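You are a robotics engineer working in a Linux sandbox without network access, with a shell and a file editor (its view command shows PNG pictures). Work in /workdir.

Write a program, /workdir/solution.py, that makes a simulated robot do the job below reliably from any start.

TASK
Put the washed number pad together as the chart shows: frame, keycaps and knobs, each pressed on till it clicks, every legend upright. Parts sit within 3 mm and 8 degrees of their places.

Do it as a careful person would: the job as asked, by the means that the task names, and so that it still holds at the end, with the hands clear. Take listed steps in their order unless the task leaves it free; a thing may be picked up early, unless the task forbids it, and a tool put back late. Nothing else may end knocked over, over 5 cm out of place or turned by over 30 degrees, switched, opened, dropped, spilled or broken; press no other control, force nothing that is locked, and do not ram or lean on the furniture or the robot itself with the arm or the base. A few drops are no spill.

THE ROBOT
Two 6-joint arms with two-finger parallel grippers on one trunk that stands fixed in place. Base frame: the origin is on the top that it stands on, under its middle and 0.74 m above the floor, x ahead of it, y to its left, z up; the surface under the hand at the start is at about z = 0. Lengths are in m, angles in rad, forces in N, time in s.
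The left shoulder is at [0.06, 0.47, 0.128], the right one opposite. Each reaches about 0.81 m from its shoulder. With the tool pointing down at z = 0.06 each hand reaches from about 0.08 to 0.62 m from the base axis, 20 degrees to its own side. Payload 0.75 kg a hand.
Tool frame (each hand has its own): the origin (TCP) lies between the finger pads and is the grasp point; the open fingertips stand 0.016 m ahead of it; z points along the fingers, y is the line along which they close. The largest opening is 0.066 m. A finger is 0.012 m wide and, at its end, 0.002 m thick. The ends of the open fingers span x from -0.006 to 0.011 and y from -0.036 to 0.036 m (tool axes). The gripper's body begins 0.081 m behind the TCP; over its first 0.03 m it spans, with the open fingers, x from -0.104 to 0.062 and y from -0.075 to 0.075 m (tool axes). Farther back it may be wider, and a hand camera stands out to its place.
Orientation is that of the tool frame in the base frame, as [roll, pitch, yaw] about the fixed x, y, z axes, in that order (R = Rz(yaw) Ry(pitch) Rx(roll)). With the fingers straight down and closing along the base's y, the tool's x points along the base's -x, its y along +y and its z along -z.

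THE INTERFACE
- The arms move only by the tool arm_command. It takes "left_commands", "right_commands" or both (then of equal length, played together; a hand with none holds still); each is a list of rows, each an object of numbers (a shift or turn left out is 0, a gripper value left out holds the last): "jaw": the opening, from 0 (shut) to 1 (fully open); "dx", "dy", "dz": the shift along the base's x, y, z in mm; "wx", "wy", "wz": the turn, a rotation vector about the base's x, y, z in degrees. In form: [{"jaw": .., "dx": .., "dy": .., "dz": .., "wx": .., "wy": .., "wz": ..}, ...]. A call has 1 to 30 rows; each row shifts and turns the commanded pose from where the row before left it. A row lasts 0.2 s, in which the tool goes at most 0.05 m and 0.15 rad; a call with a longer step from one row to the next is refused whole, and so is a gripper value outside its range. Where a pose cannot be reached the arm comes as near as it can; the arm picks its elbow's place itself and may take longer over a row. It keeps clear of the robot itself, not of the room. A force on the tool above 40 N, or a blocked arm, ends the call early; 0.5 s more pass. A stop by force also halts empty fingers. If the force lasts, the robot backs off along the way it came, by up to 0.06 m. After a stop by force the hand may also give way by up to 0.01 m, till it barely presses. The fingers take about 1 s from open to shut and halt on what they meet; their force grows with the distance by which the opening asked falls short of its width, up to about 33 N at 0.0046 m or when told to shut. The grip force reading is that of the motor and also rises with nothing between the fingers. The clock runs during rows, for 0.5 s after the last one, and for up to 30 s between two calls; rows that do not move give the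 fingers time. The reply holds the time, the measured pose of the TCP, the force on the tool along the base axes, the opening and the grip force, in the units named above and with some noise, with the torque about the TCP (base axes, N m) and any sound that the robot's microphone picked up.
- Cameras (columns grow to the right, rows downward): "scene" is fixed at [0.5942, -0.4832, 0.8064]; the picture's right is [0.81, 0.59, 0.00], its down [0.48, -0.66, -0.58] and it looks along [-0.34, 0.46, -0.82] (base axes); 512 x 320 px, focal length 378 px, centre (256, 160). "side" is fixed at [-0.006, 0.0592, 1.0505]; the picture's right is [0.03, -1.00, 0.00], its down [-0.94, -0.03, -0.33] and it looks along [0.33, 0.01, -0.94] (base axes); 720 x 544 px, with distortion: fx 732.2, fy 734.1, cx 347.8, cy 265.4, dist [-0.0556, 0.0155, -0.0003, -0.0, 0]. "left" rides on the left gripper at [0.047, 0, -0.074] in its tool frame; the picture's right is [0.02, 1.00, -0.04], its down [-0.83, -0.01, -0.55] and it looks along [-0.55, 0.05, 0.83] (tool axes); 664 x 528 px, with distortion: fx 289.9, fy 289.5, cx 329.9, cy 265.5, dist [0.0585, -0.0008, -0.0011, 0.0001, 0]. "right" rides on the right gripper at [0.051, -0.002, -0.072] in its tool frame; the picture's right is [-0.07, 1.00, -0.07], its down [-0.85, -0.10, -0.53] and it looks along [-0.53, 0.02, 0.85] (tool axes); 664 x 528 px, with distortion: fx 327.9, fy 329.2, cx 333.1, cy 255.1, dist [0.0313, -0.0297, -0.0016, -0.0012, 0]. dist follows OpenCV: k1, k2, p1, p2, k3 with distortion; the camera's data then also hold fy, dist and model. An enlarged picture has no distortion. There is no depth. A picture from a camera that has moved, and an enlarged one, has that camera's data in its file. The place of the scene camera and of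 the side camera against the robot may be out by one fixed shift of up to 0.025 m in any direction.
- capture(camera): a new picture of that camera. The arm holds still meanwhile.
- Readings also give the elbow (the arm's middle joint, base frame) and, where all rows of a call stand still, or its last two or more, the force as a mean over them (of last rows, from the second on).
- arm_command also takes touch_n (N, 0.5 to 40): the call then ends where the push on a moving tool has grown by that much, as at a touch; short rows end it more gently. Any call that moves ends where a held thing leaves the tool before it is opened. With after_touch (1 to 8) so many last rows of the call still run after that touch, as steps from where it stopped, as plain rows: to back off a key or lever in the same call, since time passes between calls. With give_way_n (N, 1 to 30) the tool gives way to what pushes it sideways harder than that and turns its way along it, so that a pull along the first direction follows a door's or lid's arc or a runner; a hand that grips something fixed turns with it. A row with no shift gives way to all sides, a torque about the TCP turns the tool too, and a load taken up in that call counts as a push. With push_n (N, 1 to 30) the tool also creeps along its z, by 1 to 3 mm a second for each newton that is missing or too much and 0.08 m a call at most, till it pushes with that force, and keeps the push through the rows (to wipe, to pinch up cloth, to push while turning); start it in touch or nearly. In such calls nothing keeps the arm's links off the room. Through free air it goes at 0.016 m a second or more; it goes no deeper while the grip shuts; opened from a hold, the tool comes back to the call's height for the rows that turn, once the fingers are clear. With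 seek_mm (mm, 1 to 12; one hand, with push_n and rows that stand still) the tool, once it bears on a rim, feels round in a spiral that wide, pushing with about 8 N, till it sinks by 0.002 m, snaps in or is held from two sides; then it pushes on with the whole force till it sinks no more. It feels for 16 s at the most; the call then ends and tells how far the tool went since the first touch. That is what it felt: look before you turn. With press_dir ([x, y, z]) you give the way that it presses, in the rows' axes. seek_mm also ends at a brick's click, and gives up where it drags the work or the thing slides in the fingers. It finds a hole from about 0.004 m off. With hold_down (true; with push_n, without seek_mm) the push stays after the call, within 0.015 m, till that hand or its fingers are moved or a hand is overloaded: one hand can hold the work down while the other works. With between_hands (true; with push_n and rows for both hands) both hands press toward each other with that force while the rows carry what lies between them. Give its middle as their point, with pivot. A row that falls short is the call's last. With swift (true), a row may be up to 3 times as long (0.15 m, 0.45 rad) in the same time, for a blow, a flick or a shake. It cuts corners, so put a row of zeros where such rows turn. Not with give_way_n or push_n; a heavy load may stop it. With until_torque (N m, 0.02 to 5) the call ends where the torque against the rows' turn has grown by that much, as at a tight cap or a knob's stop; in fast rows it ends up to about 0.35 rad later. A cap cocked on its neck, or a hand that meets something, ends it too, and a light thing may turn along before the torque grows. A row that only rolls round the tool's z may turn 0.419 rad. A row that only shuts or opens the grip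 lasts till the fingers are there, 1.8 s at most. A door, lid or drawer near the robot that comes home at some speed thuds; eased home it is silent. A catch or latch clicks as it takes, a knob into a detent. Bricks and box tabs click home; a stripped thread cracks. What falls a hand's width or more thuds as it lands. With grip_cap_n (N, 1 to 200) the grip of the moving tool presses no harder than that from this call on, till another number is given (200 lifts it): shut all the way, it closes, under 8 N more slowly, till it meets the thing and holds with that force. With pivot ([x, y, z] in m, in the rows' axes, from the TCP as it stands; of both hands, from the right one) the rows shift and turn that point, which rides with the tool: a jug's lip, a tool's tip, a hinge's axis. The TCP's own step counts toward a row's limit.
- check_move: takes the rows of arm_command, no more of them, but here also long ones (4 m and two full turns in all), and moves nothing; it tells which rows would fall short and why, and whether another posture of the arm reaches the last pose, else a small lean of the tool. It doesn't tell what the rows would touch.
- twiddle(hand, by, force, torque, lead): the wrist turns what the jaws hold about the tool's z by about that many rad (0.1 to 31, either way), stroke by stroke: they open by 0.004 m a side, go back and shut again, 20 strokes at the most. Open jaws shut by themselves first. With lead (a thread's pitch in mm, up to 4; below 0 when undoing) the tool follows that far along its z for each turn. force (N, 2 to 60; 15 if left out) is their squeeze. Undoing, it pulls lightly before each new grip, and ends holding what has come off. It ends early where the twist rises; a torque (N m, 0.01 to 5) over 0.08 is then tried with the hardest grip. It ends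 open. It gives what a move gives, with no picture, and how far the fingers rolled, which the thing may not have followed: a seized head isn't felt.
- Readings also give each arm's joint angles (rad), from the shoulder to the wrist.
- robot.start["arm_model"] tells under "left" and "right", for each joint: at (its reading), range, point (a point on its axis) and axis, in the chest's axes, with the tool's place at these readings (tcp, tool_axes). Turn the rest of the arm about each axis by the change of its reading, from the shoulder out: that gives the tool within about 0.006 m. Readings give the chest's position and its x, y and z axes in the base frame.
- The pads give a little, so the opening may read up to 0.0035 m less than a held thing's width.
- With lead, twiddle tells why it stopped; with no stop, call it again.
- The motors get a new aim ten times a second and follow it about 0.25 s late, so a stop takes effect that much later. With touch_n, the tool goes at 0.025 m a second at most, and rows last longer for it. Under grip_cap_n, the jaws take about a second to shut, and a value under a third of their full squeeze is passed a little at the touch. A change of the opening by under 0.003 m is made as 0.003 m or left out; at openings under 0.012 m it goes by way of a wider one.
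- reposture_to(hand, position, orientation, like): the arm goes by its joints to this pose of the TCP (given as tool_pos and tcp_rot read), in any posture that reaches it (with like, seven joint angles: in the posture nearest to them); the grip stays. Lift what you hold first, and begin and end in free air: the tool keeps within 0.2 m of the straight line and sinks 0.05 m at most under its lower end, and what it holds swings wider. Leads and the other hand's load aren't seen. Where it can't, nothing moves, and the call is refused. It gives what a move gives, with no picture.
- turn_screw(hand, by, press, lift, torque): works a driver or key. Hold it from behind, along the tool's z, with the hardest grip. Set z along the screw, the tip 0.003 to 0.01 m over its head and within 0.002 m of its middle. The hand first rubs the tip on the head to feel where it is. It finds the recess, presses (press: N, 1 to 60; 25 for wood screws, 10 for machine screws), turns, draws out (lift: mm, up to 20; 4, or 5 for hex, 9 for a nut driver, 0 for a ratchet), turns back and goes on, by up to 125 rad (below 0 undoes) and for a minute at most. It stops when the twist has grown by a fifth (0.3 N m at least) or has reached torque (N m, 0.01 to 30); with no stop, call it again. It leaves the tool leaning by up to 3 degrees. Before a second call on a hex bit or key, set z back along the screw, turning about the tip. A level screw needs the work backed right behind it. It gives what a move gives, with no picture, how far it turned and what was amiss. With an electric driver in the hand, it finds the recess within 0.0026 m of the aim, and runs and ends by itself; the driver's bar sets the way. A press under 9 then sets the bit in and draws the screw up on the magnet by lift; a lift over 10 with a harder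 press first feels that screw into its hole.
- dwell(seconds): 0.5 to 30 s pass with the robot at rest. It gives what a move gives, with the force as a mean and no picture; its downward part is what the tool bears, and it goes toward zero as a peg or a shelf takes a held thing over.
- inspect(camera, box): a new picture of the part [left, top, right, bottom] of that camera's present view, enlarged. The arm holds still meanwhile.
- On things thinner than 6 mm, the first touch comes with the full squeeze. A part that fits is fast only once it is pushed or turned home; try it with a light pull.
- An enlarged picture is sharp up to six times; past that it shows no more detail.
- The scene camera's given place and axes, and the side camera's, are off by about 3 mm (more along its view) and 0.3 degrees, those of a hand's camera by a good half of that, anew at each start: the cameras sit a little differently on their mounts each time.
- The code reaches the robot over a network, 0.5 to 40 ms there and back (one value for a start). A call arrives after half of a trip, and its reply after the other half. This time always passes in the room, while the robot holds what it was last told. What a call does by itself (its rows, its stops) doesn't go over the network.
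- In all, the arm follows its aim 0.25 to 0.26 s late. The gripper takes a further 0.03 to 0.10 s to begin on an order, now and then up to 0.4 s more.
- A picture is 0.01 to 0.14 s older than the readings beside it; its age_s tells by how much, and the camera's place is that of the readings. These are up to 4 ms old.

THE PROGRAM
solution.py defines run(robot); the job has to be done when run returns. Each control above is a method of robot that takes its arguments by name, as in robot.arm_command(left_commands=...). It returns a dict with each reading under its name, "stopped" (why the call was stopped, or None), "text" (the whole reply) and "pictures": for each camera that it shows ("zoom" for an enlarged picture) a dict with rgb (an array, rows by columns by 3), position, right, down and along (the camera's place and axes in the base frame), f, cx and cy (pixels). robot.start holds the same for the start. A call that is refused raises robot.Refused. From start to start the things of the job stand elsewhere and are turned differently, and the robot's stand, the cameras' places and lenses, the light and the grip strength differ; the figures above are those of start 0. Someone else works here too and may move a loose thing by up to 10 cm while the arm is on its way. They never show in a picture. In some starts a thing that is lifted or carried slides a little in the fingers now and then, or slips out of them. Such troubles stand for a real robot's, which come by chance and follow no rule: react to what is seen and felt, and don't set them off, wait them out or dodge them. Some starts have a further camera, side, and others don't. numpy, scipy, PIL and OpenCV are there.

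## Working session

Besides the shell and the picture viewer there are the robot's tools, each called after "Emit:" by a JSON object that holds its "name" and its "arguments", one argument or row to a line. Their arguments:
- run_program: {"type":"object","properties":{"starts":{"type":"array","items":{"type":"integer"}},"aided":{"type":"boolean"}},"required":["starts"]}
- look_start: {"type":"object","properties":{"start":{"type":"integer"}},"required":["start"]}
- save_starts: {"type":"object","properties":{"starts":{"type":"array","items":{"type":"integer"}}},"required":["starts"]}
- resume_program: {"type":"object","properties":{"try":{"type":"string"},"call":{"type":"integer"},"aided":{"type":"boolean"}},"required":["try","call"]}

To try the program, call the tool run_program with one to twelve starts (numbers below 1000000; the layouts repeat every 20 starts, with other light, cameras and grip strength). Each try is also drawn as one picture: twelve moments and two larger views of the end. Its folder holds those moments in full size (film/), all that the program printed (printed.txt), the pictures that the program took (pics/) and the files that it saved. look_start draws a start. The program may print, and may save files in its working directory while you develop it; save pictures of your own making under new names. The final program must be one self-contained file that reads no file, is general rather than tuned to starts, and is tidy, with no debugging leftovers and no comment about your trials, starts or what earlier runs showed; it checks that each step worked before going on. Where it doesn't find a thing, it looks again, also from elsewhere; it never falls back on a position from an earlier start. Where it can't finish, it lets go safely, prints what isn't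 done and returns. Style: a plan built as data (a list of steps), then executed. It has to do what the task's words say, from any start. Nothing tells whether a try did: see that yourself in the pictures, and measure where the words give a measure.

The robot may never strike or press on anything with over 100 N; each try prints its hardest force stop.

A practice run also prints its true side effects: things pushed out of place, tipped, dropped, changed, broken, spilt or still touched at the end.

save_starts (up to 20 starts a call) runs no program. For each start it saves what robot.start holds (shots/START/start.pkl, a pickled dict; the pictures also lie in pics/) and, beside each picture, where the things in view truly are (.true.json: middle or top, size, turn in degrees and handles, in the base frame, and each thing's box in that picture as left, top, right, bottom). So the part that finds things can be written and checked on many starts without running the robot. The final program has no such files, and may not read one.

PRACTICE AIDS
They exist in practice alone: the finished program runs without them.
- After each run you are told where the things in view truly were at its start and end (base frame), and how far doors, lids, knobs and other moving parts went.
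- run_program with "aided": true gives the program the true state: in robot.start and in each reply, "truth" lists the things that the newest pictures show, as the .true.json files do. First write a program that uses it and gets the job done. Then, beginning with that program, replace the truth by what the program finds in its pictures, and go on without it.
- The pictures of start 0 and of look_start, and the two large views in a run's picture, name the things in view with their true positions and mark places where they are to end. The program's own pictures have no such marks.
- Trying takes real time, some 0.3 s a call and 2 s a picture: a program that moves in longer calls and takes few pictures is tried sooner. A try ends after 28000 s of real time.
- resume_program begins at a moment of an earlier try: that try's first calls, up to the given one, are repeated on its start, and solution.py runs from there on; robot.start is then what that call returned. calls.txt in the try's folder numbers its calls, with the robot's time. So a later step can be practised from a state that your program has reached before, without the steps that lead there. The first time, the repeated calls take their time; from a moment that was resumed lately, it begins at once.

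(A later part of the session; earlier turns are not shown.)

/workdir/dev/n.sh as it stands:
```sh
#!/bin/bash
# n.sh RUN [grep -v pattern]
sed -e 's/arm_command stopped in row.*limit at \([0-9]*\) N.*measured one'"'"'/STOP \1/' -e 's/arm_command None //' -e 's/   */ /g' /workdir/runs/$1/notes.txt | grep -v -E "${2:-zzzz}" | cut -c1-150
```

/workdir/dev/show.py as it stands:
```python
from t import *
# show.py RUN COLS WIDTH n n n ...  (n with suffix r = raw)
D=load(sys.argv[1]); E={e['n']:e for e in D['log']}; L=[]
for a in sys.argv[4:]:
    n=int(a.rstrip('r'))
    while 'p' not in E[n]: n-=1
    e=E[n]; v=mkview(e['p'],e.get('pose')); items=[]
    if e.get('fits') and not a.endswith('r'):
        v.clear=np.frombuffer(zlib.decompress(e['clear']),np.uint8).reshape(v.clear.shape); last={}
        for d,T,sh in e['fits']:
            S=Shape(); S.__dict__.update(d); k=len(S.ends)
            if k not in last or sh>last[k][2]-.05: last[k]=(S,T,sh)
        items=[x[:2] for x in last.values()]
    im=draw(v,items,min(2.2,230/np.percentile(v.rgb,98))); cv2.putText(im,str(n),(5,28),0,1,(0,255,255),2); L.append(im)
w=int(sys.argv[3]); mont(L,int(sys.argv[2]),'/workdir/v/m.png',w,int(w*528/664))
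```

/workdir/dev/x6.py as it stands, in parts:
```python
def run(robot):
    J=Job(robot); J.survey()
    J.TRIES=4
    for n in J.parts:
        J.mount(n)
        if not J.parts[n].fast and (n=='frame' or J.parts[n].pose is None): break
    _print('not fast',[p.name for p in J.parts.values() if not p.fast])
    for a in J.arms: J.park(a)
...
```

Emit:
{"name": "run_program", "arguments": {
  "starts": [0,1,2,3,5,6,7,12,14,18]
}}

```text
start 0: the program did not end by itself; ended at 38 s after 72 calls; force stops 0; side effects: none; picture: runs/016_start0/film.png
truly, at the start (base frame, m): number pad middle [0.43, 0.009, 0.019], turned -7.0 degrees; top frame middle [0.482, 0.345, 0.004], turned -153.0 degrees; num lock keycap middle [0.47, -0.195, 0.006], turned -10.0 degrees; divide keycap middle [0.313, 0.26, 0.006], turned 16.0 degrees; times keycap middle [0.332, -0.15, 0.006], turned -154.0 degrees; minus keycap middle [0.211, -0.18, 0.006], turned 72.0 degrees; seven keycap middle [0.422, -0.269, 0.006], turned -101.0 degrees; eight keycap middle [0.274, -0.046, 0.006], turned 155.0 degrees; nine keycap middle [0.323, 0.206, 0.006], turned 76.0 degrees; plus keycap middle [0.432, -0.133, 0.006], turned -164.0 degrees; four keycap middle [0.135, 0.372, 0.006], turned -36.0 degrees; five keycap middle [0.426, -0.311, 0.006], turned 9.0 degrees; six keycap middle [0.099, -0.069, 0.006], turned 157.0 degrees; one keycap middle [0.16, -0.241, 0.006], turned -111.0 degrees; two keycap middle [0.273, 0.105, 0.006], turned -130.0 degrees; three keycap middle [0.316, 0.139, 0.006], turned 134.0 degrees
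truly, at the end (base frame, m): number pad middle [0.43, 0.009, 0.019], turned -7.0 degrees; top frame middle [0.482, 0.345, 0.004], turned -153.0 degrees; num lock keycap middle [0.47, -0.195, 0.006], turned -10.0 degrees; divide keycap middle [0.313, 0.26, 0.006], turned 16.0 degrees; times keycap middle [0.332, -0.15, 0.006], turned -154.0 degrees; minus keycap middle [0.211, -0.18, 0.006], turned 72.0 degrees; seven keycap middle [0.422, -0.269, 0.006], turned -101.0 degrees; eight keycap middle [0.274, -0.046, 0.006], turned 155.0 degrees; nine keycap middle [0.323, 0.206, 0.006], turned 76.0 degrees; plus keycap middle [0.432, -0.133, 0.006], turned -164.0 degrees; four keycap middle [0.135, 0.372, 0.006], turned -36.0 degrees; five keycap middle [0.426, -0.311, 0.006], turned 9.0 degrees; six keycap middle [0.099, -0.069, 0.006], turned 157.0 degrees; one keycap middle [0.16, -0.241, 0.006], turned -111.0 degrees; two keycap middle [0.273, 0.105, 0.006], turned -130.0 degrees; three keycap middle [0.316, 0.139, 0.006], turned 134.0 degrees

start 1: the program ran to its end; ended at 2058 s after 1452 calls; force stops 2, the hardest at 40 N; side effects: none; picture: runs/016_start1/film.png
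truly, at the start (base frame, m): number pad middle [0.367, -0.011, 0.015], turned -10.0 degrees; top frame middle [0.406, 0.401, 0.0], turned -14.0 degrees; num lock keycap middle [0.262, 0.049, 0.002], turned -66.0 degrees; divide keycap middle [0.274, -0.056, 0.002], turned 76.0 degrees; times keycap middle [0.318, 0.106, 0.002], turned -96.0 degrees; minus keycap middle [0.456, 0.149, 0.002], turned 149.0 degrees; seven keycap middle [0.212, -0.166, 0.002], turned -136.0 degrees; eight keycap middle [0.247, -0.151, 0.002], turned 178.0 degrees; nine keycap middle [0.198, 0.104, 0.002], turned -135.0 degrees; plus keycap middle [0.328, -0.203, 0.002], turned 13.0 degrees; four keycap middle [0.273, 0.092, 0.002], turned -35.0 degrees; five keycap middle [0.278, -0.206, 0.002], turned -163.0 degrees; six keycap middle [0.212, 0.046, 0.002], turned -37.0 degrees; one keycap middle [0.311, -0.114, 0.002], turned 87.0 degrees; two keycap middle [0.236, 0.333, 0.002], turned 63.0 degrees; three keycap middle [0.139, -0.177, 0.002], turned -66.0 degrees
truly, at the end (base frame, m): number pad middle [0.357, -0.007, 0.015], turned -14.0 degrees; top frame middle [0.357, -0.007, 0.021], turned -14.0 degrees; num lock keycap middle [0.336, 0.023, 0.03], turned 166.0 degrees; divide keycap middle [0.354, 0.019, 0.03], turned 167.0 degrees; times keycap middle [0.372, 0.015, 0.03], turned 166.0 degrees; minus keycap middle [0.39, 0.01, 0.03], turned 167.0 degrees; seven keycap middle [0.332, 0.006, 0.03], turned 166.0 degrees; eight keycap middle [0.35, 0.001, 0.03], turned 166.0 degrees; nine keycap middle [0.367, -0.003, 0.03], turned 166.0 degrees; plus keycap middle [0.383, -0.017, 0.03], turned 166.0 degrees; four keycap middle [0.327, -0.012, 0.03], turned 167.0 degrees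; five keycap middle [0.345, -0.017, 0.03], turned 166.0 degrees; six keycap middle [0.363, -0.021, 0.03], turned 166.0 degrees; one keycap middle [0.323, -0.03, 0.03], turned 166.0 degrees; two keycap middle [0.341, -0.034, 0.03], turned 166.0 degrees; three keycap middle [0.358, -0.039, 0.03], turned 167.0 degrees
not fast ['Enter', 'left knob']

start 2: the program ran to its end; ended at 1278 s after 917 calls; force stops 0; side effects: none; picture: runs/016_start2/film.png
truly, at the start (base frame, m): number pad middle [0.286, 0.012, 0.014], turned -98.0 degrees; top frame middle [0.316, 0.204, -0.001], turned -90.0 degrees; num lock keycap middle [0.203, -0.305, 0.001], turned 77.0 degrees; divide keycap middle [0.268, 0.091, 0.001], turned -104.0 degrees; times keycap middle [0.377, -0.023, 0.001], turned 168.0 degrees; minus keycap middle [0.254, -0.211, 0.001], turned -48.0 degrees; seven keycap middle [0.128, 0.08, 0.001], turned 42.0 degrees; eight keycap middle [0.183, -0.069, 0.001], turned 166.0 degrees; nine keycap middle [0.223, 0.099, 0.001], turned -131.0 degrees; plus keycap middle [0.152, -0.339, 0.001], turned -137.0 degrees; four keycap middle [0.108, -0.196, 0.001], turned 61.0 degrees; five keycap middle [0.249, -0.16, 0.001], turned 61.0 degrees; six keycap middle [0.047, 0.321, 0.001], turned -150.0 degrees; one keycap middle [0.075, -0.036, 0.001], turned -141.0 degrees; two keycap middle [0.312, -0.124, 0.001], turned 20.0 degrees; three keycap middle [0.235, 0.377, 0.001], turned 15.0 degrees
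truly, at the end (base frame, m): number pad middle [0.29, 0.039, 0.014], turned -104.0 degrees; top frame middle [0.29, 0.039, 0.02], turned -104.0 degrees; num lock keycap middle [0.319, 0.059, 0.028], turned 76.0 degrees; divide keycap middle [0.315, 0.042, 0.028], turned 77.0 degrees; times keycap middle [0.311, 0.025, 0.028], turned 77.0 degrees; minus keycap middle [0.307, 0.007, 0.028], turned 75.0 degrees; seven keycap middle [0.302, 0.063, 0.028], turned 77.0 degrees; eight keycap middle [0.298, 0.046, 0.028], turned 76.0 degrees; nine keycap middle [0.294, 0.029, 0.028], turned 75.0 degrees; plus keycap middle [0.281, 0.014, 0.028], turned 76.0 degrees; four keycap middle [0.285, 0.068, 0.028], turned 77.0 degrees; five keycap middle [0.281, 0.05, 0.028], turned 77.0 degrees; six keycap middle [0.277, 0.033, 0.028], turned 76.0 degrees; one keycap middle [0.268, 0.072, 0.028], turned 76.0 degrees; two keycap middle [0.264, 0.055, 0.028], turned 76.0 degrees; three keycap middle [0.259, 0.037, 0.028], turned 77.0 degrees
not fast []

start 3: the program ran to its end; ended at 867 s after 664 calls; force stops 0; side effects: none; picture: runs/016_start3/film.png
truly, at the start (base frame, m): number pad middle [0.405, -0.133, 0.016], turned 14.0 degrees; top frame middle [0.387, 0.088, 0.001], turned -97.0 degrees; num lock keycap middle [0.113, -0.334, 0.003], turned -65.0 degrees; divide keycap middle [0.342, 0.179, 0.003], turned 9.0 degrees; times keycap middle [0.35, -0.411, 0.003], turned -54.0 degrees; minus keycap middle [0.281, 0.192, 0.003], turned 115.0 degrees; seven keycap middle [0.262, -0.067, 0.003], turned -176.0 degrees; eight keycap middle [0.131, 0.304, 0.003], turned -143.0 degrees; nine keycap middle [0.399, -0.241, 0.003], turned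 75.0 degrees; plus keycap middle [0.481, -0.105, 0.003], turned 113.0 degrees; four keycap middle [0.42, 0.165, 0.003], turned -27.0 degrees; five keycap middle [0.237, -0.167, 0.003], turned -160.0 degrees; six keycap middle [0.178, 0.182, 0.003], turned -41.0 degrees; one keycap middle [0.44, -0.385, 0.003], turned 37.0 degrees; two keycap middle [0.455, -0.429, 0.003], turned -140.0 degrees; three keycap middle [0.462, 0.154, 0.003], turned -94.0 degrees
truly, at the end (base frame, m): number pad middle [0.394, -0.132, 0.016], turned 14.0 degrees; top frame middle [0.394, -0.132, 0.022], turned 13.0 degrees; num lock keycap middle [0.362, -0.114, 0.03], turned -167.0 degrees; divide keycap middle [0.379, -0.11, 0.03], turned -166.0 degrees; times keycap middle [0.397, -0.106, 0.03], turned -166.0 degrees; minus keycap middle [0.281, 0.192, 0.003], turned 115.0 degrees; seven keycap middle [0.366, -0.132, 0.03], turned -167.0 degrees; eight keycap middle [0.384, -0.128, 0.03], turned -166.0 degrees; nine keycap middle [0.401, -0.123, 0.03], turned -166.0 degrees; plus keycap middle [0.481, -0.105, 0.003], turned 113.0 degrees; four keycap middle [0.378, -0.149, 0.029], turned -164.0 degrees; five keycap middle [0.237, -0.167, 0.003], turned -160.0 degrees; six keycap middle [0.178, 0.182, 0.003], turned -41.0 degrees; one keycap middle [0.44, -0.385, 0.003], turned 37.0 degrees; two keycap middle [0.455, -0.429, 0.003], turned -140.0 degrees; three keycap middle [0.462, 0.154, 0.003], turned -94.0 degrees
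not fast ['4', '5', '6', '1', '2', '3', '0', 'Del', '-', '+', 'Enter', 'left knob', 'right knob']

start 5: the program ran to its end; ended at 954 s after 742 calls; force stops 1, the hardest at 40 N; side effects: none; picture: runs/016_start5/film.png
truly, at the start (base frame, m): number pad middle [0.147, -0.284, 0.012], turned 86.0 degrees; top frame middle [0.459, 0.055, -0.003], turned 76.0 degrees; num lock keycap middle [0.362, -0.067, -0.001], turned -22.0 degrees; divide keycap middle [0.383, -0.133, -0.001], turned 146.0 degrees; times keycap middle [0.385, 0.343, -0.001], turned 123.0 degrees; minus keycap middle [0.266, -0.066, -0.001], turned -27.0 degrees; seven keycap middle [0.428, -0.205, -0.001], turned -159.0 degrees; eight keycap middle [0.377, -0.442, -0.001], turned -12.0 degrees; nine keycap middle [0.033, -0.324, -0.001], turned 129.0 degrees; plus keycap middle [0.239, 0.269, -0.001], turned 152.0 degrees; four keycap middle [0.384, -0.227, -0.001], turned -78.0 degrees; five keycap middle [0.297, -0.154, -0.001], turned -78.0 degrees; six keycap middle [0.258, -0.021, -0.001], turned 53.0 degrees; one keycap middle [0.393, -0.392, -0.001], turned 101.0 degrees; two keycap middle [0.222, 0.104, -0.001], turned 39.0 degrees; three keycap middle [0.312, -0.031, -0.001], turned -104.0 degrees
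truly, at the end (base frame, m): number pad middle [0.142, -0.297, 0.012], turned 85.0 degrees; top frame middle [0.142, -0.297, 0.018], turned 85.0 degrees; num lock keycap middle [0.115, -0.321, 0.026], turned -96.0 degrees; divide keycap middle [0.117, -0.303, 0.026], turned -95.0 degrees; times keycap middle [0.118, -0.286, 0.026], turned -95.0 degrees; minus keycap middle [0.266, -0.066, -0.001], turned -27.0 degrees; seven keycap middle [0.133, -0.323, 0.026], turned -95.0 degrees; eight keycap middle [0.135, -0.305, 0.026], turned -94.0 degrees; nine keycap middle [0.136, -0.287, 0.026], turned -95.0 degrees; plus keycap middle [0.239, 0.269, -0.001], turned 152.0 degrees; four keycap middle [0.151, -0.324, 0.026], turned -95.0 degrees; five keycap middle [0.152, -0.307, 0.026], turned -95.0 degrees; six keycap middle [0.154, -0.289, 0.026], turned -95.0 degrees; one keycap middle [0.169, -0.326, 0.026], turned -95.0 degrees; two keycap middle [0.171, -0.301, 0.025], turned -95.0 degrees; three keycap middle [0.312, -0.031, -0.001], turned -104.0 degrees
not fast ['2', '3', '0', 'Del', '-', '+', 'Enter', 'left knob', 'right knob']

start 6: the program ran to its end; ended at 1409 s after 984 calls; force stops 2, the hardest at 40 N; side effects: none; picture: runs/016_start6/film.png
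truly, at the start (base frame, m): number pad middle [0.37, 0.016, 0.018], turned -78.0 degrees; top frame middle [0.431, 0.198, 0.002], turned 125.0 degrees; num lock keycap middle [0.357, 0.354, 0.005], turned -135.0 degrees; divide keycap middle [0.27, 0.197, 0.005], turned -151.0 degrees; times keycap middle [0.457, -0.05, 0.005], turned -49.0 degrees; minus keycap middle [0.44, -0.217, 0.005], turned -69.0 degrees; seven keycap middle [0.209, 0.003, 0.005], turned -120.0 degrees; eight keycap middle [0.246, -0.066, 0.005], turned -163.0 degrees; nine keycap middle [0.317, -0.114, 0.005], turned -61.0 degrees; plus keycap middle [0.282, -0.334, 0.005], turned -43.0 degrees; four keycap middle [0.215, 0.275, 0.005], turned -56.0 degrees; five keycap middle [0.115, 0.28, 0.005], turned -9.0 degrees; six keycap middle [0.394, -0.106, 0.005], turned -93.0 degrees; one keycap middle [0.325, 0.139, 0.005], turned 138.0 degrees; two keycap middle [0.082, 0.202, 0.005], turned 161.0 degrees; three keycap middle [0.414, -0.174, 0.005], turned -121.0 degrees
truly, at the end (base frame, m): number pad middle [0.372, 0.021, 0.018], turned -82.0 degrees; top frame middle [0.372, 0.021, 0.025], turned -82.0 degrees; num lock keycap middle [0.394, 0.053, 0.033], turned 98.0 degrees; divide keycap middle [0.396, 0.034, 0.033], turned 98.0 degrees; times keycap middle [0.399, 0.015, 0.033], turned 98.0 degrees; minus keycap middle [0.401, -0.004, 0.033], turned 98.0 degrees; seven keycap middle [0.374, 0.051, 0.033], turned 98.0 degrees; eight keycap middle [0.377, 0.032, 0.033], turned 98.0 degrees; nine keycap middle [0.38, 0.013, 0.033], turned 98.0 degrees; plus keycap middle [0.373, -0.008, 0.033], turned 98.0 degrees; four keycap middle [0.355, 0.048, 0.033], turned 98.0 degrees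; five keycap middle [0.358, 0.029, 0.033], turned 98.0 degrees; six keycap middle [0.361, 0.01, 0.033], turned 98.0 degrees; one keycap middle [0.336, 0.046, 0.033], turned 98.0 degrees; two keycap middle [0.339, 0.026, 0.033], turned 98.0 degrees; three keycap middle [0.342, 0.007, 0.033], turned 98.0 degrees
not fast []

start 7: the program ran to its end; ended at 942 s after 709 calls; force stops 0; side effects: none; picture: runs/016_start7/film.png
truly, at the start (base frame, m): number pad middle [0.345, -0.089, 0.012], turned -100.0 degrees; top frame middle [0.384, 0.082, -0.003], turned -80.0 degrees; num lock keycap middle [0.456, -0.188, -0.001], turned 97.0 degrees; divide keycap middle [0.185, 0.196, -0.001], turned -27.0 degrees; times keycap middle [0.285, -0.378, -0.001], turned 165.0 degrees; minus keycap middle [0.252, 0.209, -0.001], turned -13.0 degrees; seven keycap middle [0.187, -0.2, -0.001], turned -86.0 degrees; eight keycap middle [0.483, -0.066, -0.001], turned -66.0 degrees; nine keycap middle [0.33, 0.235, -0.001], turned -107.0 degrees; plus keycap middle [0.471, -0.431, -0.001], turned -106.0 degrees; four keycap middle [0.307, -0.255, -0.001], turned 22.0 degrees; five keycap middle [0.103, -0.029, -0.001], turned 154.0 degrees; six keycap middle [0.415, -0.184, -0.001], turned 107.0 degrees; one keycap middle [0.185, -0.314, -0.001], turned 87.0 degrees; two keycap middle [0.237, -0.092, -0.001], turned -18.0 degrees; three keycap middle [0.162, -0.113, -0.001], turned 35.0 degrees
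truly, at the end (base frame, m): number pad middle [0.349, -0.083, 0.012], turned -97.0 degrees; top frame middle [0.349, -0.083, 0.018], turned -96.0 degrees; num lock keycap middle [0.377, -0.058, 0.027], turned 82.0 degrees; divide keycap middle [0.375, -0.076, 0.027], turned 83.0 degrees; times keycap middle [0.372, -0.095, 0.027], turned 83.0 degrees; minus keycap middle [0.252, 0.209, -0.001], turned -13.0 degrees; seven keycap middle [0.359, -0.056, 0.027], turned 83.0 degrees; eight keycap middle [0.356, -0.074, 0.027], turned 83.0 degrees; nine keycap middle [0.354, -0.092, 0.027], turned 84.0 degrees; plus keycap middle [0.471, -0.431, -0.001], turned -106.0 degrees; four keycap middle [0.34, -0.054, 0.027], turned 84.0 degrees; five keycap middle [0.332, -0.071, 0.026], turned 83.0 degrees; six keycap middle [0.415, -0.184, -0.001], turned 107.0 degrees; one keycap middle [0.185, -0.314, -0.001], turned 87.0 degrees; two keycap middle [0.237, -0.092, -0.001], turned -18.0 degrees; three keycap middle [0.162, -0.113, -0.001], turned 35.0 degrees
not fast ['5', '6', '1', '2', '3', '0', 'Del', '-', '+', 'Enter', 'left knob', 'right knob']

start 12: the program ran to its end; ended at 563 s after 447 calls; force stops 0; side effects: none; picture: runs/016_start12/film.png
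truly, at the start (base frame, m): number pad middle [0.146, -0.201, 0.01], turned 104.0 degrees; top frame middle [0.326, 0.166, -0.005], turned 87.0 degrees; num lock keycap middle [0.273, -0.288, -0.003], turned 25.0 degrees; divide keycap middle [0.246, 0.399, -0.003], turned -177.0 degrees; times keycap middle [0.283, -0.041, -0.003], turned 76.0 degrees; minus keycap middle [0.064, 0.119, -0.003], turned 53.0 degrees; seven keycap middle [0.213, 0.098, -0.003], turned -114.0 degrees; eight keycap middle [0.368, 0.062, -0.003], turned 156.0 degrees; nine keycap middle [0.485, 0.308, -0.003], turned 128.0 degrees; plus keycap middle [0.347, -0.056, -0.003], turned -41.0 degrees; four keycap middle [0.355, -0.001, -0.003], turned 137.0 degrees; five keycap middle [0.364, -0.26, -0.003], turned -109.0 degrees; six keycap middle [0.139, 0.09, -0.003], turned 118.0 degrees; one keycap middle [0.284, -0.214, -0.003], turned 81.0 degrees; two keycap middle [0.27, 0.06, -0.003], turned 52.0 degrees; three keycap middle [0.324, 0.093, -0.003], turned 50.0 degrees
truly, at the end (base frame, m): number pad middle [0.146, -0.198, 0.01], turned 104.0 degrees; top frame middle [0.146, -0.198, 0.016], turned 104.0 degrees; num lock keycap middle [0.129, -0.231, 0.024], turned -76.0 degrees; divide keycap middle [0.246, 0.399, -0.003], turned -177.0 degrees; times keycap middle [0.283, -0.041, -0.003], turned 76.0 degrees; minus keycap middle [0.064, 0.119, -0.003], turned 53.0 degrees; seven keycap middle [0.213, 0.098, -0.003], turned -114.0 degrees; eight keycap middle [0.368, 0.062, -0.003], turned 156.0 degrees; nine keycap middle [0.485, 0.308, -0.003], turned 128.0 degrees; plus keycap middle [0.347, -0.056, -0.003], turned -41.0 degrees; four keycap middle [0.355, -0.001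, -0.003], turned 137.0 degrees; five keycap middle [0.364, -0.26, -0.003], turned -109.0 degrees; six keycap middle [0.139, 0.09, -0.003], turned 118.0 degrees; one keycap middle [0.284, -0.214, -0.003], turned 81.0 degrees; two keycap middle [0.27, 0.06, -0.003], turned 52.0 degrees; three keycap middle [0.324, 0.093, -0.003], turned 50.0 degrees
not fast ['/', 'x', '7', '8', '9', '4', '5', '6', '1', '2', '3', '0', 'Del', '-', '+', 'Enter', 'left knob', 'right knob']

start 14: the program ran to its end; ended at 1604 s after 1144 calls; force stops 0; side effects: none; picture: runs/016_start14/film.png
truly, at the start (base frame, m): number pad middle [0.072, 0.191, 0.012], turned -68.0 degrees; top frame middle [0.35, 0.226, -0.003], turned 10.0 degrees; num lock keycap middle [0.274, -0.099, -0.001], turned -105.0 degrees; divide keycap middle [0.166, -0.343, -0.001], turned 135.0 degrees; times keycap middle [0.089, 0.346, -0.001], turned -34.0 degrees; minus keycap middle [0.261, 0.068, -0.001], turned 24.0 degrees; seven keycap middle [0.262, -0.043, -0.001], turned -84.0 degrees; eight keycap middle [0.101, -0.183, -0.001], turned 149.0 degrees; nine keycap middle [0.242, -0.257, -0.001], turned -74.0 degrees; plus keycap middle [0.03, -0.101, -0.001], turned 125.0 degrees; four keycap middle [0.406, -0.229, -0.001], turned -30.0 degrees; five keycap middle [0.269, -0.17, -0.001], turned 108.0 degrees; six keycap middle [0.195, 0.133, -0.001], turned 139.0 degrees; one keycap middle [0.187, -0.192, -0.001], turned -68.0 degrees; two keycap middle [0.188, 0.226, -0.001], turned 22.0 degrees; three keycap middle [0.456, -0.282, -0.001], turned 37.0 degrees
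truly, at the end (base frame, m): number pad middle [0.074, 0.202, 0.012], turned -68.0 degrees; top frame middle [0.074, 0.202, 0.019], turned -68.0 degrees; num lock keycap middle [0.087, 0.238, 0.027], turned 112.0 degrees; divide keycap middle [0.094, 0.22, 0.027], turned 112.0 degrees; times keycap middle [0.101, 0.202, 0.027], turned 112.0 degrees; minus keycap middle [0.108, 0.185, 0.027], turned 112.0 degrees; seven keycap middle [0.069, 0.231, 0.027], turned 112.0 degrees; eight keycap middle [0.076, 0.213, 0.027], turned 112.0 degrees; nine keycap middle [0.084, 0.195, 0.027], turned 112.0 degrees; plus keycap middle [0.082, 0.174, 0.027], turned 111.0 degrees; four keycap middle [0.052, 0.224, 0.027], turned 111.0 degrees; five keycap middle [0.059, 0.206, 0.027], turned 112.0 degrees; six keycap middle [0.066, 0.188, 0.027], turned 112.0 degrees; one keycap middle [0.034, 0.217, 0.027], turned 112.0 degrees; two keycap middle [0.041, 0.199, 0.027], turned 112.0 degrees; three keycap middle [0.048, 0.181, 0.027], turned 111.0 degrees
not fast []

start 18: the program ran to its end; ended at 1319 s after 952 calls; force stops 0; side effects: none; picture: runs/016_start18/film.png
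truly, at the start (base frame, m): number pad middle [0.263, -0.015, 0.017], turned -88.0 degrees; top frame middle [0.071, 0.159, 0.002], turned 170.0 degrees; num lock keycap middle [0.333, 0.196, 0.004], turned -4.0 degrees; divide keycap middle [0.204, -0.155, 0.004], turned 125.0 degrees; times keycap middle [0.138, 0.048, 0.004], turned 31.0 degrees; minus keycap middle [0.328, 0.074, 0.004], turned 14.0 degrees; seven keycap middle [0.172, -0.195, 0.004], turned -102.0 degrees; eight keycap middle [0.081, 0.026, 0.004], turned -110.0 degrees; nine keycap middle [0.274, -0.196, 0.004], turned -76.0 degrees; plus keycap middle [0.358, -0.072, 0.004], turned 163.0 degrees; four keycap middle [0.031, -0.231, 0.004], turned -168.0 degrees; five keycap middle [0.248, -0.333, 0.004], turned 88.0 degrees; six keycap middle [0.019, 0.277, 0.004], turned 122.0 degrees; one keycap middle [0.332, -0.125, 0.004], turned 126.0 degrees; two keycap middle [0.17, 0.33, 0.004], turned 54.0 degrees; three keycap middle [0.094, -0.16, 0.004], turned 142.0 degrees
truly, at the end (base frame, m): number pad middle [0.263, -0.002, 0.017], turned -90.0 degrees; top frame middle [0.263, -0.002, 0.023], turned -90.0 degrees; num lock keycap middle [0.289, 0.026, 0.031], turned 91.0 degrees; divide keycap middle [0.289, 0.007, 0.031], turned 91.0 degrees; times keycap middle [0.289, -0.011, 0.031], turned 90.0 degrees; minus keycap middle [0.289, -0.03, 0.031], turned 91.0 degrees; seven keycap middle [0.27, 0.026, 0.031], turned 91.0 degrees; eight keycap middle [0.27, 0.007, 0.031], turned 91.0 degrees; nine keycap middle [0.27, -0.011, 0.031], turned 91.0 degrees; plus keycap middle [0.261, -0.03, 0.031], turned 90.0 degrees; four keycap middle [0.251, 0.026, 0.031], turned 91.0 degrees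; five keycap middle [0.251, 0.007, 0.031], turned 90.0 degrees; six keycap middle [0.252, -0.011, 0.031], turned 90.0 degrees; one keycap middle [0.233, 0.026, 0.031], turned 90.0 degrees; two keycap middle [0.233, 0.007, 0.031], turned 91.0 degrees; three keycap middle [0.233, -0.011, 0.031], turned 90.0 degrees
not fast []
```

```bash
cd /workdir/dev; ls ../runs/016_start0; tail -3 ../runs/016_start0/calls.txt | cut -c1-200; cat ../runs/016_start0/printed.txt | tail -5; bash n.sh 016_start0 | tail; for s in 1 2 3 5 6 7 12 14 18; do echo == $s; bash n.sh 016_start$s | grep -E '!!|STOP|real'; done
```

```text
calls.txt
film
film.png
notes.txt
pics
printed.txt
solution.py
70 38.2 s inspect
71 38.2 s inspect
72 38.2 s inspect
== 1
[235] !! x isn't where it was
[696] STOP 40]
[909] !! - doesn't go onto its seat
[1033] !! - doesn't go onto its seat
[1123] STOP 40]
[1159] !! the fingers don't get down beside Enter
[1171] !! the fingers don't get down beside Enter
[1183] !! the fingers don't get down beside Enter
[1195] !! the fingers don't get down beside Enter
[1214] !! left knob isn't in the hand as it should be
[1262] !! left knob isn't in the hand as it should be
[1286] !! left knob isn't in the hand as it should be
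[1409] !! left knob doesn't go onto its seat
[1452] real 2277.52 cpu 141.61
== 2
[732] !! Enter isn't where it was
[917] real 1567.77 cpu 112.92
== 3
[534] !! 4 isn't on its seat
[662] !! 4 isn't to be seen
[664] real 1122.55 cpu 107.25
== 5
[424] STOP 40]
[612] !! 2 isn't on its seat
[740] !! 2 isn't to be seen
[742] real 1278.25 cpu 110.22
== 6
[230] !! x isn't where it was
[311] !! x is turned otherwise than it seemed
[506] STOP 40]
[800] STOP 40]
[984] real 1660.68 cpu 119.35
== 7
[579] !! 5 isn't on its seat
[707] !! 5 isn't to be seen
[709] real 1215.31 cpu 110.70
== 12
[129] !! the fingers don't get down beside frame
[236] !! / isn't where it was
[305] !! / isn't where it was
[374] !! / isn't where it was
[443] !! / isn't where it was
[447] real 850.10 cpu 115.86
== 14
[406] !! 8 isn't where it was
[1093] !! right knob isn't in the hand as it should be
[1144] real 1780.73 cpu 126.24
== 18
[705] !! - isn't where it was
[952] real 1609.79 cpu 118.62
```

```bash
cd /workdir/dev && cat > p.sh <<'E'
#!/bin/bash
# p.sh RUN PART [max lines]
bash /workdir/dev/n.sh $1 check_move | awk -v p="===== $2 t" '/=====/{on=index($0,p)} on' | head -${3:-70}
E
bash p.sh 016_start3 4; bash p.sh 016_start7 5; bash p.sh 016_start5 2
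```

```text
[444] ===== 4 t 72.92
[444] choose left at [430.7 163.9 -6.7] pt [0.0 0.0 6.6] lean 0 cost 0.00 inf [220.0 0.0]
[449] see True [4.0 -0.2 1.5 0.1 0.3 0.2] share 0.97
[453] settle [-1.3 1.0 0.2] -> [0.6 -0.0 -0.1] [0.0 -0.3 -0.0] 2
[454] gap 0.00 13.30
[462] bear 2 [0.2 -0.7 0.1] F [-0.5 1.0 8.7]
[463] pressed [0.4 -0.9 -0.0] F [1.1 1.0 1.6] drift [-0.0 -0.0 0.2 0.0 -0.2 -0.4]
[464] gap 16.80 16.30
[467] see True [-0.9 -1.6 -1.6 0.1 -0.2 0.8] share 0.93
[467] choose right at [219.1 -1.6 -8.3] pt [0.0 0.0 6.6] lean 0 cost 0.00 0.82 None
[472] see True [3.1 -1.0 -0.7 -0.3 0.1 -0.4] share 0.87
[474] settle [0.2 -0.1 -0.6] -> [0.2 -0.1 -0.6] [0.1 0.1 0.2] 0
[475] gap 0.00 13.70
[480] see True [1.0 0.2 1.4 -0.0 -0.2 -0.8] share 0.68
[481] pad True [0.7 1.5 0.8 -0.1 -0.6 -0.1] share 0.94
[483] see True [0.7 -0.3 1.6 -0.2 -0.4 0.6] share 0.76
[484] pad True [0.0 -0.6 0.4 -0.1 0.1 -0.0] share 0.88
[492] settle [1.7 2.3 -1.6] -> [-1.1 0.6 -0.6] [1.1 -0.1 -0.6] 8
[494] bear 4 [0.3 -1.1 2.7] F [1.7 -3.0 13.0]
[495] bear 9 [0.3 -1.2 2.6] F [7.4 -3.3 19.6]
[496] pressed [0.3 -1.0 2.5] F [9.5 -0.7 5.9] drift [0.3 0.4 0.2 0.6 0.4 -0.3]
[501] see True [-1.3 0.3 -2.8 -0.1 -0.1 0.1] share 0.50
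[502] pad True [-1.7 0.8 -0.2 0.1 -0.1 -0.4] share 0.90
[504] see True [0.0 -0.3 -0.0 0.2 -0.5 0.4] share 0.80
[505] pad True [1.2 -0.7 1.5 -0.0 -0.1 -0.0] share 0.92
[508] settle [0.6 0.5 -2.4] -> [0.2 -0.2 -0.7] [0.2 -0.4 -0.0] 3
[510] bear 4 [1.2 -1.0 0.8] F [9.2 -0.1 16.7]
[511] bear 9 [1.3 -1.1 0.9] F [5.4 -0.1 16.8]
[512] bear 14 [1.2 -1.1 0.9] F [5.9 -1.1 21.2]
[513] bear 19 [1.2 -1.2 1.0] F [6.8 -1.2 24.1]
[514] bear 24 [1.2 -1.3 1.0] F [13.0 1.0 31.4]
[515] bear 29 [1.2 -1.3 0.9] F [5.5 0.7 34.0]
[516] pressed [1.8 -1.4 1.2] F [-9.8 -0.2 -2.0] drift [0.0 0.1 -0.1 -0.1 0.0 -0.0]
[518] settle [0.0 0.0 2.7] -> [0.6 0.6 1.2] [0.4 -0.3 -0.0] 2
[519] gap 17.60 17.90
[522] pad True [-0.5 1.2 -1.8 0.0 0.2 -0.5] share 0.90
[523] see False [0.0 0.0 0.0 0.0 0.0 0.0] share 0.34
[526] pad True [-1.8 0.0 -2.1 0.0 0.1 0.4] share 0.87
[529] pad True [1.5 -1.5 2.7 -0.1 0.3 -0.2] share 0.89
[530] see False [0.0 0.0 0.0 0.0 0.0 0.0] share 0.54
[533] pad True [0.7 1.1 -0.5 -0.0 -0.4 -0.3] share 0.92
[534] see False [0.0 0.0 0.0 0.0 0.0 0.0] share 0.39
[534] !! 4 isn't on its seat
[598] stock missing ['4'] s 0.95
[662] stock missing ['4'] s 0.95
[662] !! 4 isn't to be seen
[664] real 1122.55 cpu 107.25
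[488] ===== 5 t 75.23
[494] choose left at [103.6 -23.9 -8.7] pt [0.0 0.0 9.1] lean 35 cost 1.40 inf [160.0 20.0]
[497] see True [6.2 -1.3 1.2 0.1 0.1 -0.5] share 0.90
[502] settle [0.6 -1.9 2.5] -> [0.4 -0.4 -0.1] [-0.9 -0.3 0.3] 3
[503] gap 0.00 14.50
[510] bear 2 [1.2 -0.4 0.4] F [6.5 0.9 7.9]
[511] pressed [1.2 -0.5 0.4] F [3.4 0.7 -0.5] drift [0.0 0.0 0.1 -0.3 -0.2 0.0]
[512] gap 18.00 18.50
[515] see True [-0.5 -1.3 0.5 0.1 0.1 0.4] share 0.86
[518] choose right at [160.2 18.7 -8.2] pt [0.0 0.0 6.8] lean 0 cost 0.26 1.33 None
[521] see True [6.1 -1.2 -1.1 -0.0 -0.0 -0.0] share 0.91
[524] settle [-1.5 -5.0 -5.3] -> [-0.8 -0.5 -0.6] [-0.3 -0.0 0.0] 1
[525] gap 0.00 14.50
[530] see True [-0.7 -0.2 0.9 -0.1 -0.0 0.1] share 0.76
[531] pad True [-0.7 -1.2 1.0 -0.3 0.6 0.3] share 0.84
[533] see True [-0.0 -0.0 0.0 -0.1 0.1 -0.1] share 0.81
[534] pad True [0.4 0.8 0.2 0.0 -0.1 -0.2] share 0.82
[536] settle [1.1 0.4 -4.0] -> [-0.2 -0.1 0.1] [0.3 -0.3 -0.0] 2
[538] bear 4 [0.0 -0.7 1.5] F [-1.1 -0.0 11.7]
[539] bear 9 [-0.0 -0.7 1.6] F [-3.8 -2.0 15.9]
[540] pressed [0.2 -0.1 2.3] F [-13.0 -0.5 -2.8] drift [0.1 0.0 0.1 0.0 -0.2 0.1]
[545] see True [0.0 -0.0 -0.0 -0.1 -0.1 -0.0] share 0.82
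[546] pad True [-0.4 -0.2 -0.5 0.1 0.2 0.0] share 0.84
[548] see True [2.7 -0.2 -4.1 -0.1 -0.0 0.3] share 0.62
[549] pad True [0.3 0.2 0.3 -0.1 -0.1 -0.0] share 0.84
[553] settle [0.7 2.3 -1.6] -> [0.1 0.6 0.0] [0.4 -0.6 -0.3] 4
[555] bear 4 [0.7 -0.8 -1.3] F [9.3 -1.3 14.3]
[556] bear 9 [0.6 -0.9 -1.2] F [0.5 -1.0 14.2]
[557] bear 14 [0.7 -1.0 -1.1] F [-8.9 -1.2 15.7]
[558] bear 19 [0.6 -1.0 -1.0] F [3.3 -0.1 21.9]
[559] bear 24 [0.5 -1.1 -0.9] F [5.0 -0.7 27.4]
[560] bear 29 [0.6 -1.2 -0.8] F [-4.9 -1.4 26.7]
[561] pressed [0.9 -0.6 -1.4] F [-14.5 -0.8 -3.8] drift [0.1 -0.2 -0.4 0.1 -0.4 0.0]
[563] settle [0.0 0.0 2.8] -> [-0.7 -0.0 -1.1] [0.3 -0.1 0.0] 2
[564] gap 18.00 17.60
[567] pad True [-2.5 0.2 -1.2 0.0 -0.1 -0.8] share 0.85
[568] see False [0.0 0.0 0.0 0.0 0.0 0.0] share 0.23
[571] pad True [-1.2 -1.7 -3.7 0.5 -0.3 -0.1] share 0.85
[574] pad True [2.8 2.9 5.3 -0.4 0.1 0.2] share 0.90
[575] see False [0.0 0.0 0.0 0.0 0.0 0.0] share 0.35
[578] pad True [-1.7 0.1 -1.5 0.0 -0.3 -0.4] share 0.90
[579] see False [0.0 0.0 0.0 0.0 0.0 0.0] share 0.36
[579] !! 5 isn't on its seat
[643] stock missing ['5'] s 0.99
[707] stock missing ['5'] s 0.99
[707] !! 5 isn't to be seen
[709] real 1215.31 cpu 110.70
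[553] ===== 2 t 76.94
[554] choose right at [222.3 106.1 -7.0] pt [0.0 0.0 7.2] lean -10 cost 0.73 1.75 None
[557] see True [-2.5 4.0 2.7 0.1 0.4 -0.7] share 0.92
[560] settle [0.0 -1.6 -3.0] -> [-0.2 -0.5 -0.7] [0.0 0.0 -0.3] 1
[561] gap 0.00 15.00
[566] see True [-0.0 -0.6 4.8 0.1 0.3 0.0] share 0.77
[567] pad True [1.3 0.6 0.3 -0.0 -0.3 -0.0] share 0.92
[569] see True [-0.0 -0.4 0.0 0.1 0.1 -0.1] share 0.74
[570] pad True [-0.1 0.1 0.3 0.3 -0.0 0.0] share 0.94
[571] settle [0.7 0.1 -3.1] -> [0.1 -0.0 -0.2] [0.6 -0.2 0.5] 1
[573] bear 4 [1.2 -0.1 2.0] F [3.4 5.1 22.5]
[574] bear 9 [1.3 -0.1 2.0] F [1.1 4.0 25.3]
[575] pressed [1.2 -0.3 2.1] F [2.9 3.5 -3.5] drift [-0.1 -0.1 -0.0 -0.0 0.4 -0.2]
[580] see True [-0.0 0.5 0.1 0.4 0.1 -0.1] share 0.80
[581] pad True [0.1 -0.0 -0.1 -0.1 -0.1 0.0] share 0.94
[583] see True [0.2 -2.4 -2.6 -0.3 -0.3 1.0] share 0.79
[584] pad True [0.2 0.0 0.6 0.1 0.2 -0.1] share 0.94
[587] settle [-2.3 0.1 -0.3] -> [-0.3 -0.4 -0.6] [0.0 0.2 -1.3] 3
[589] bear 4 [0.9 -0.4 -0.2] F [1.6 -1.6 8.3]
[590] bear 9 [1.1 -1.1 -0.6] F [1.0 -3.5 11.8]
[591] bear 14 [1.2 -1.1 -0.6] F [5.7 -2.6 23.1]
[592] bear 19 [1.2 -1.1 -0.6] F [8.8 -0.2 26.9]
[593] bear 24 [1.2 -1.0 -0.7] F [6.9 -2.2 27.6]
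[594] bear 29 [1.2 -1.0 -0.8] F [11.4 2.5 35.2]
[595] pressed [1.1 -1.4 -0.4] F [-0.3 0.1 -0.3] drift [0.0 0.0 0.0 0.2 0.5 -0.1]
[596] settle [0.0 0.0 2.6] -> [0.2 -0.3 -0.6] [0.7 -0.6 -0.1] 1
[597] gap 18.50 18.90
[600] pad True [-3.3 -0.6 -0.8 0.0 -0.2 -1.3] share 0.95
[601] see False [0.0 0.0 0.0 0.0 0.0 0.0] share 0.25
[604] pad True [-0.9 -1.7 -0.6 0.2 0.7 -0.3] share 0.83
[607] pad True [-0.3 1.2 0.7 -0.4 -0.5 0.1] share 0.88
[608] see False [0.0 0.0 0.0 0.0 0.0 0.0] share 0.62
[611] pad True [1.5 -0.8 0.3 -0.4 0.2 -0.0] share 0.91
[612] see False [0.0 0.0 0.0 0.0 0.0 0.0] share 0.39
[612] !! 2 isn't on its seat
[676] stock missing ['2'] s 0.94
[740] stock missing ['2'] s 0.94
[740] !! 2 isn't to be seen
[742] real 1278.25 cpu 110.22
```

```bash
cd /workdir/dev && python3 - <<'E'
import subprocess,cv2,numpy as np
rows=[]
for r,ns in (('016_start3','483 504 523r 530r'),('016_start7','533 548 568r 575r'),('016_start5','566 583 601r 608r')):
    subprocess.run(f'python3 show.py {r} 4 420 {ns}',shell=True); rows.append(cv2.imread('/workdir/v/m.png'))
cv2.imwrite('/workdir/v/m.png',np.vstack(rows))
E
cat > shows.py <<'E'
import subprocess,cv2,numpy as np,sys
rows=[]
for a in sys.argv[3:]:
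    r,ns=a.split(':'); subprocess.run(f'python3 show.py {r} {sys.argv[1]} {sys.argv[2]} {ns.replace(","," ")}',shell=True); rows.append(cv2.imread('/workdir/v/m.png'))
cv2.imwrite('/workdir/v/m.png',np.vstack(rows))
E
```

```text
(no output)
```

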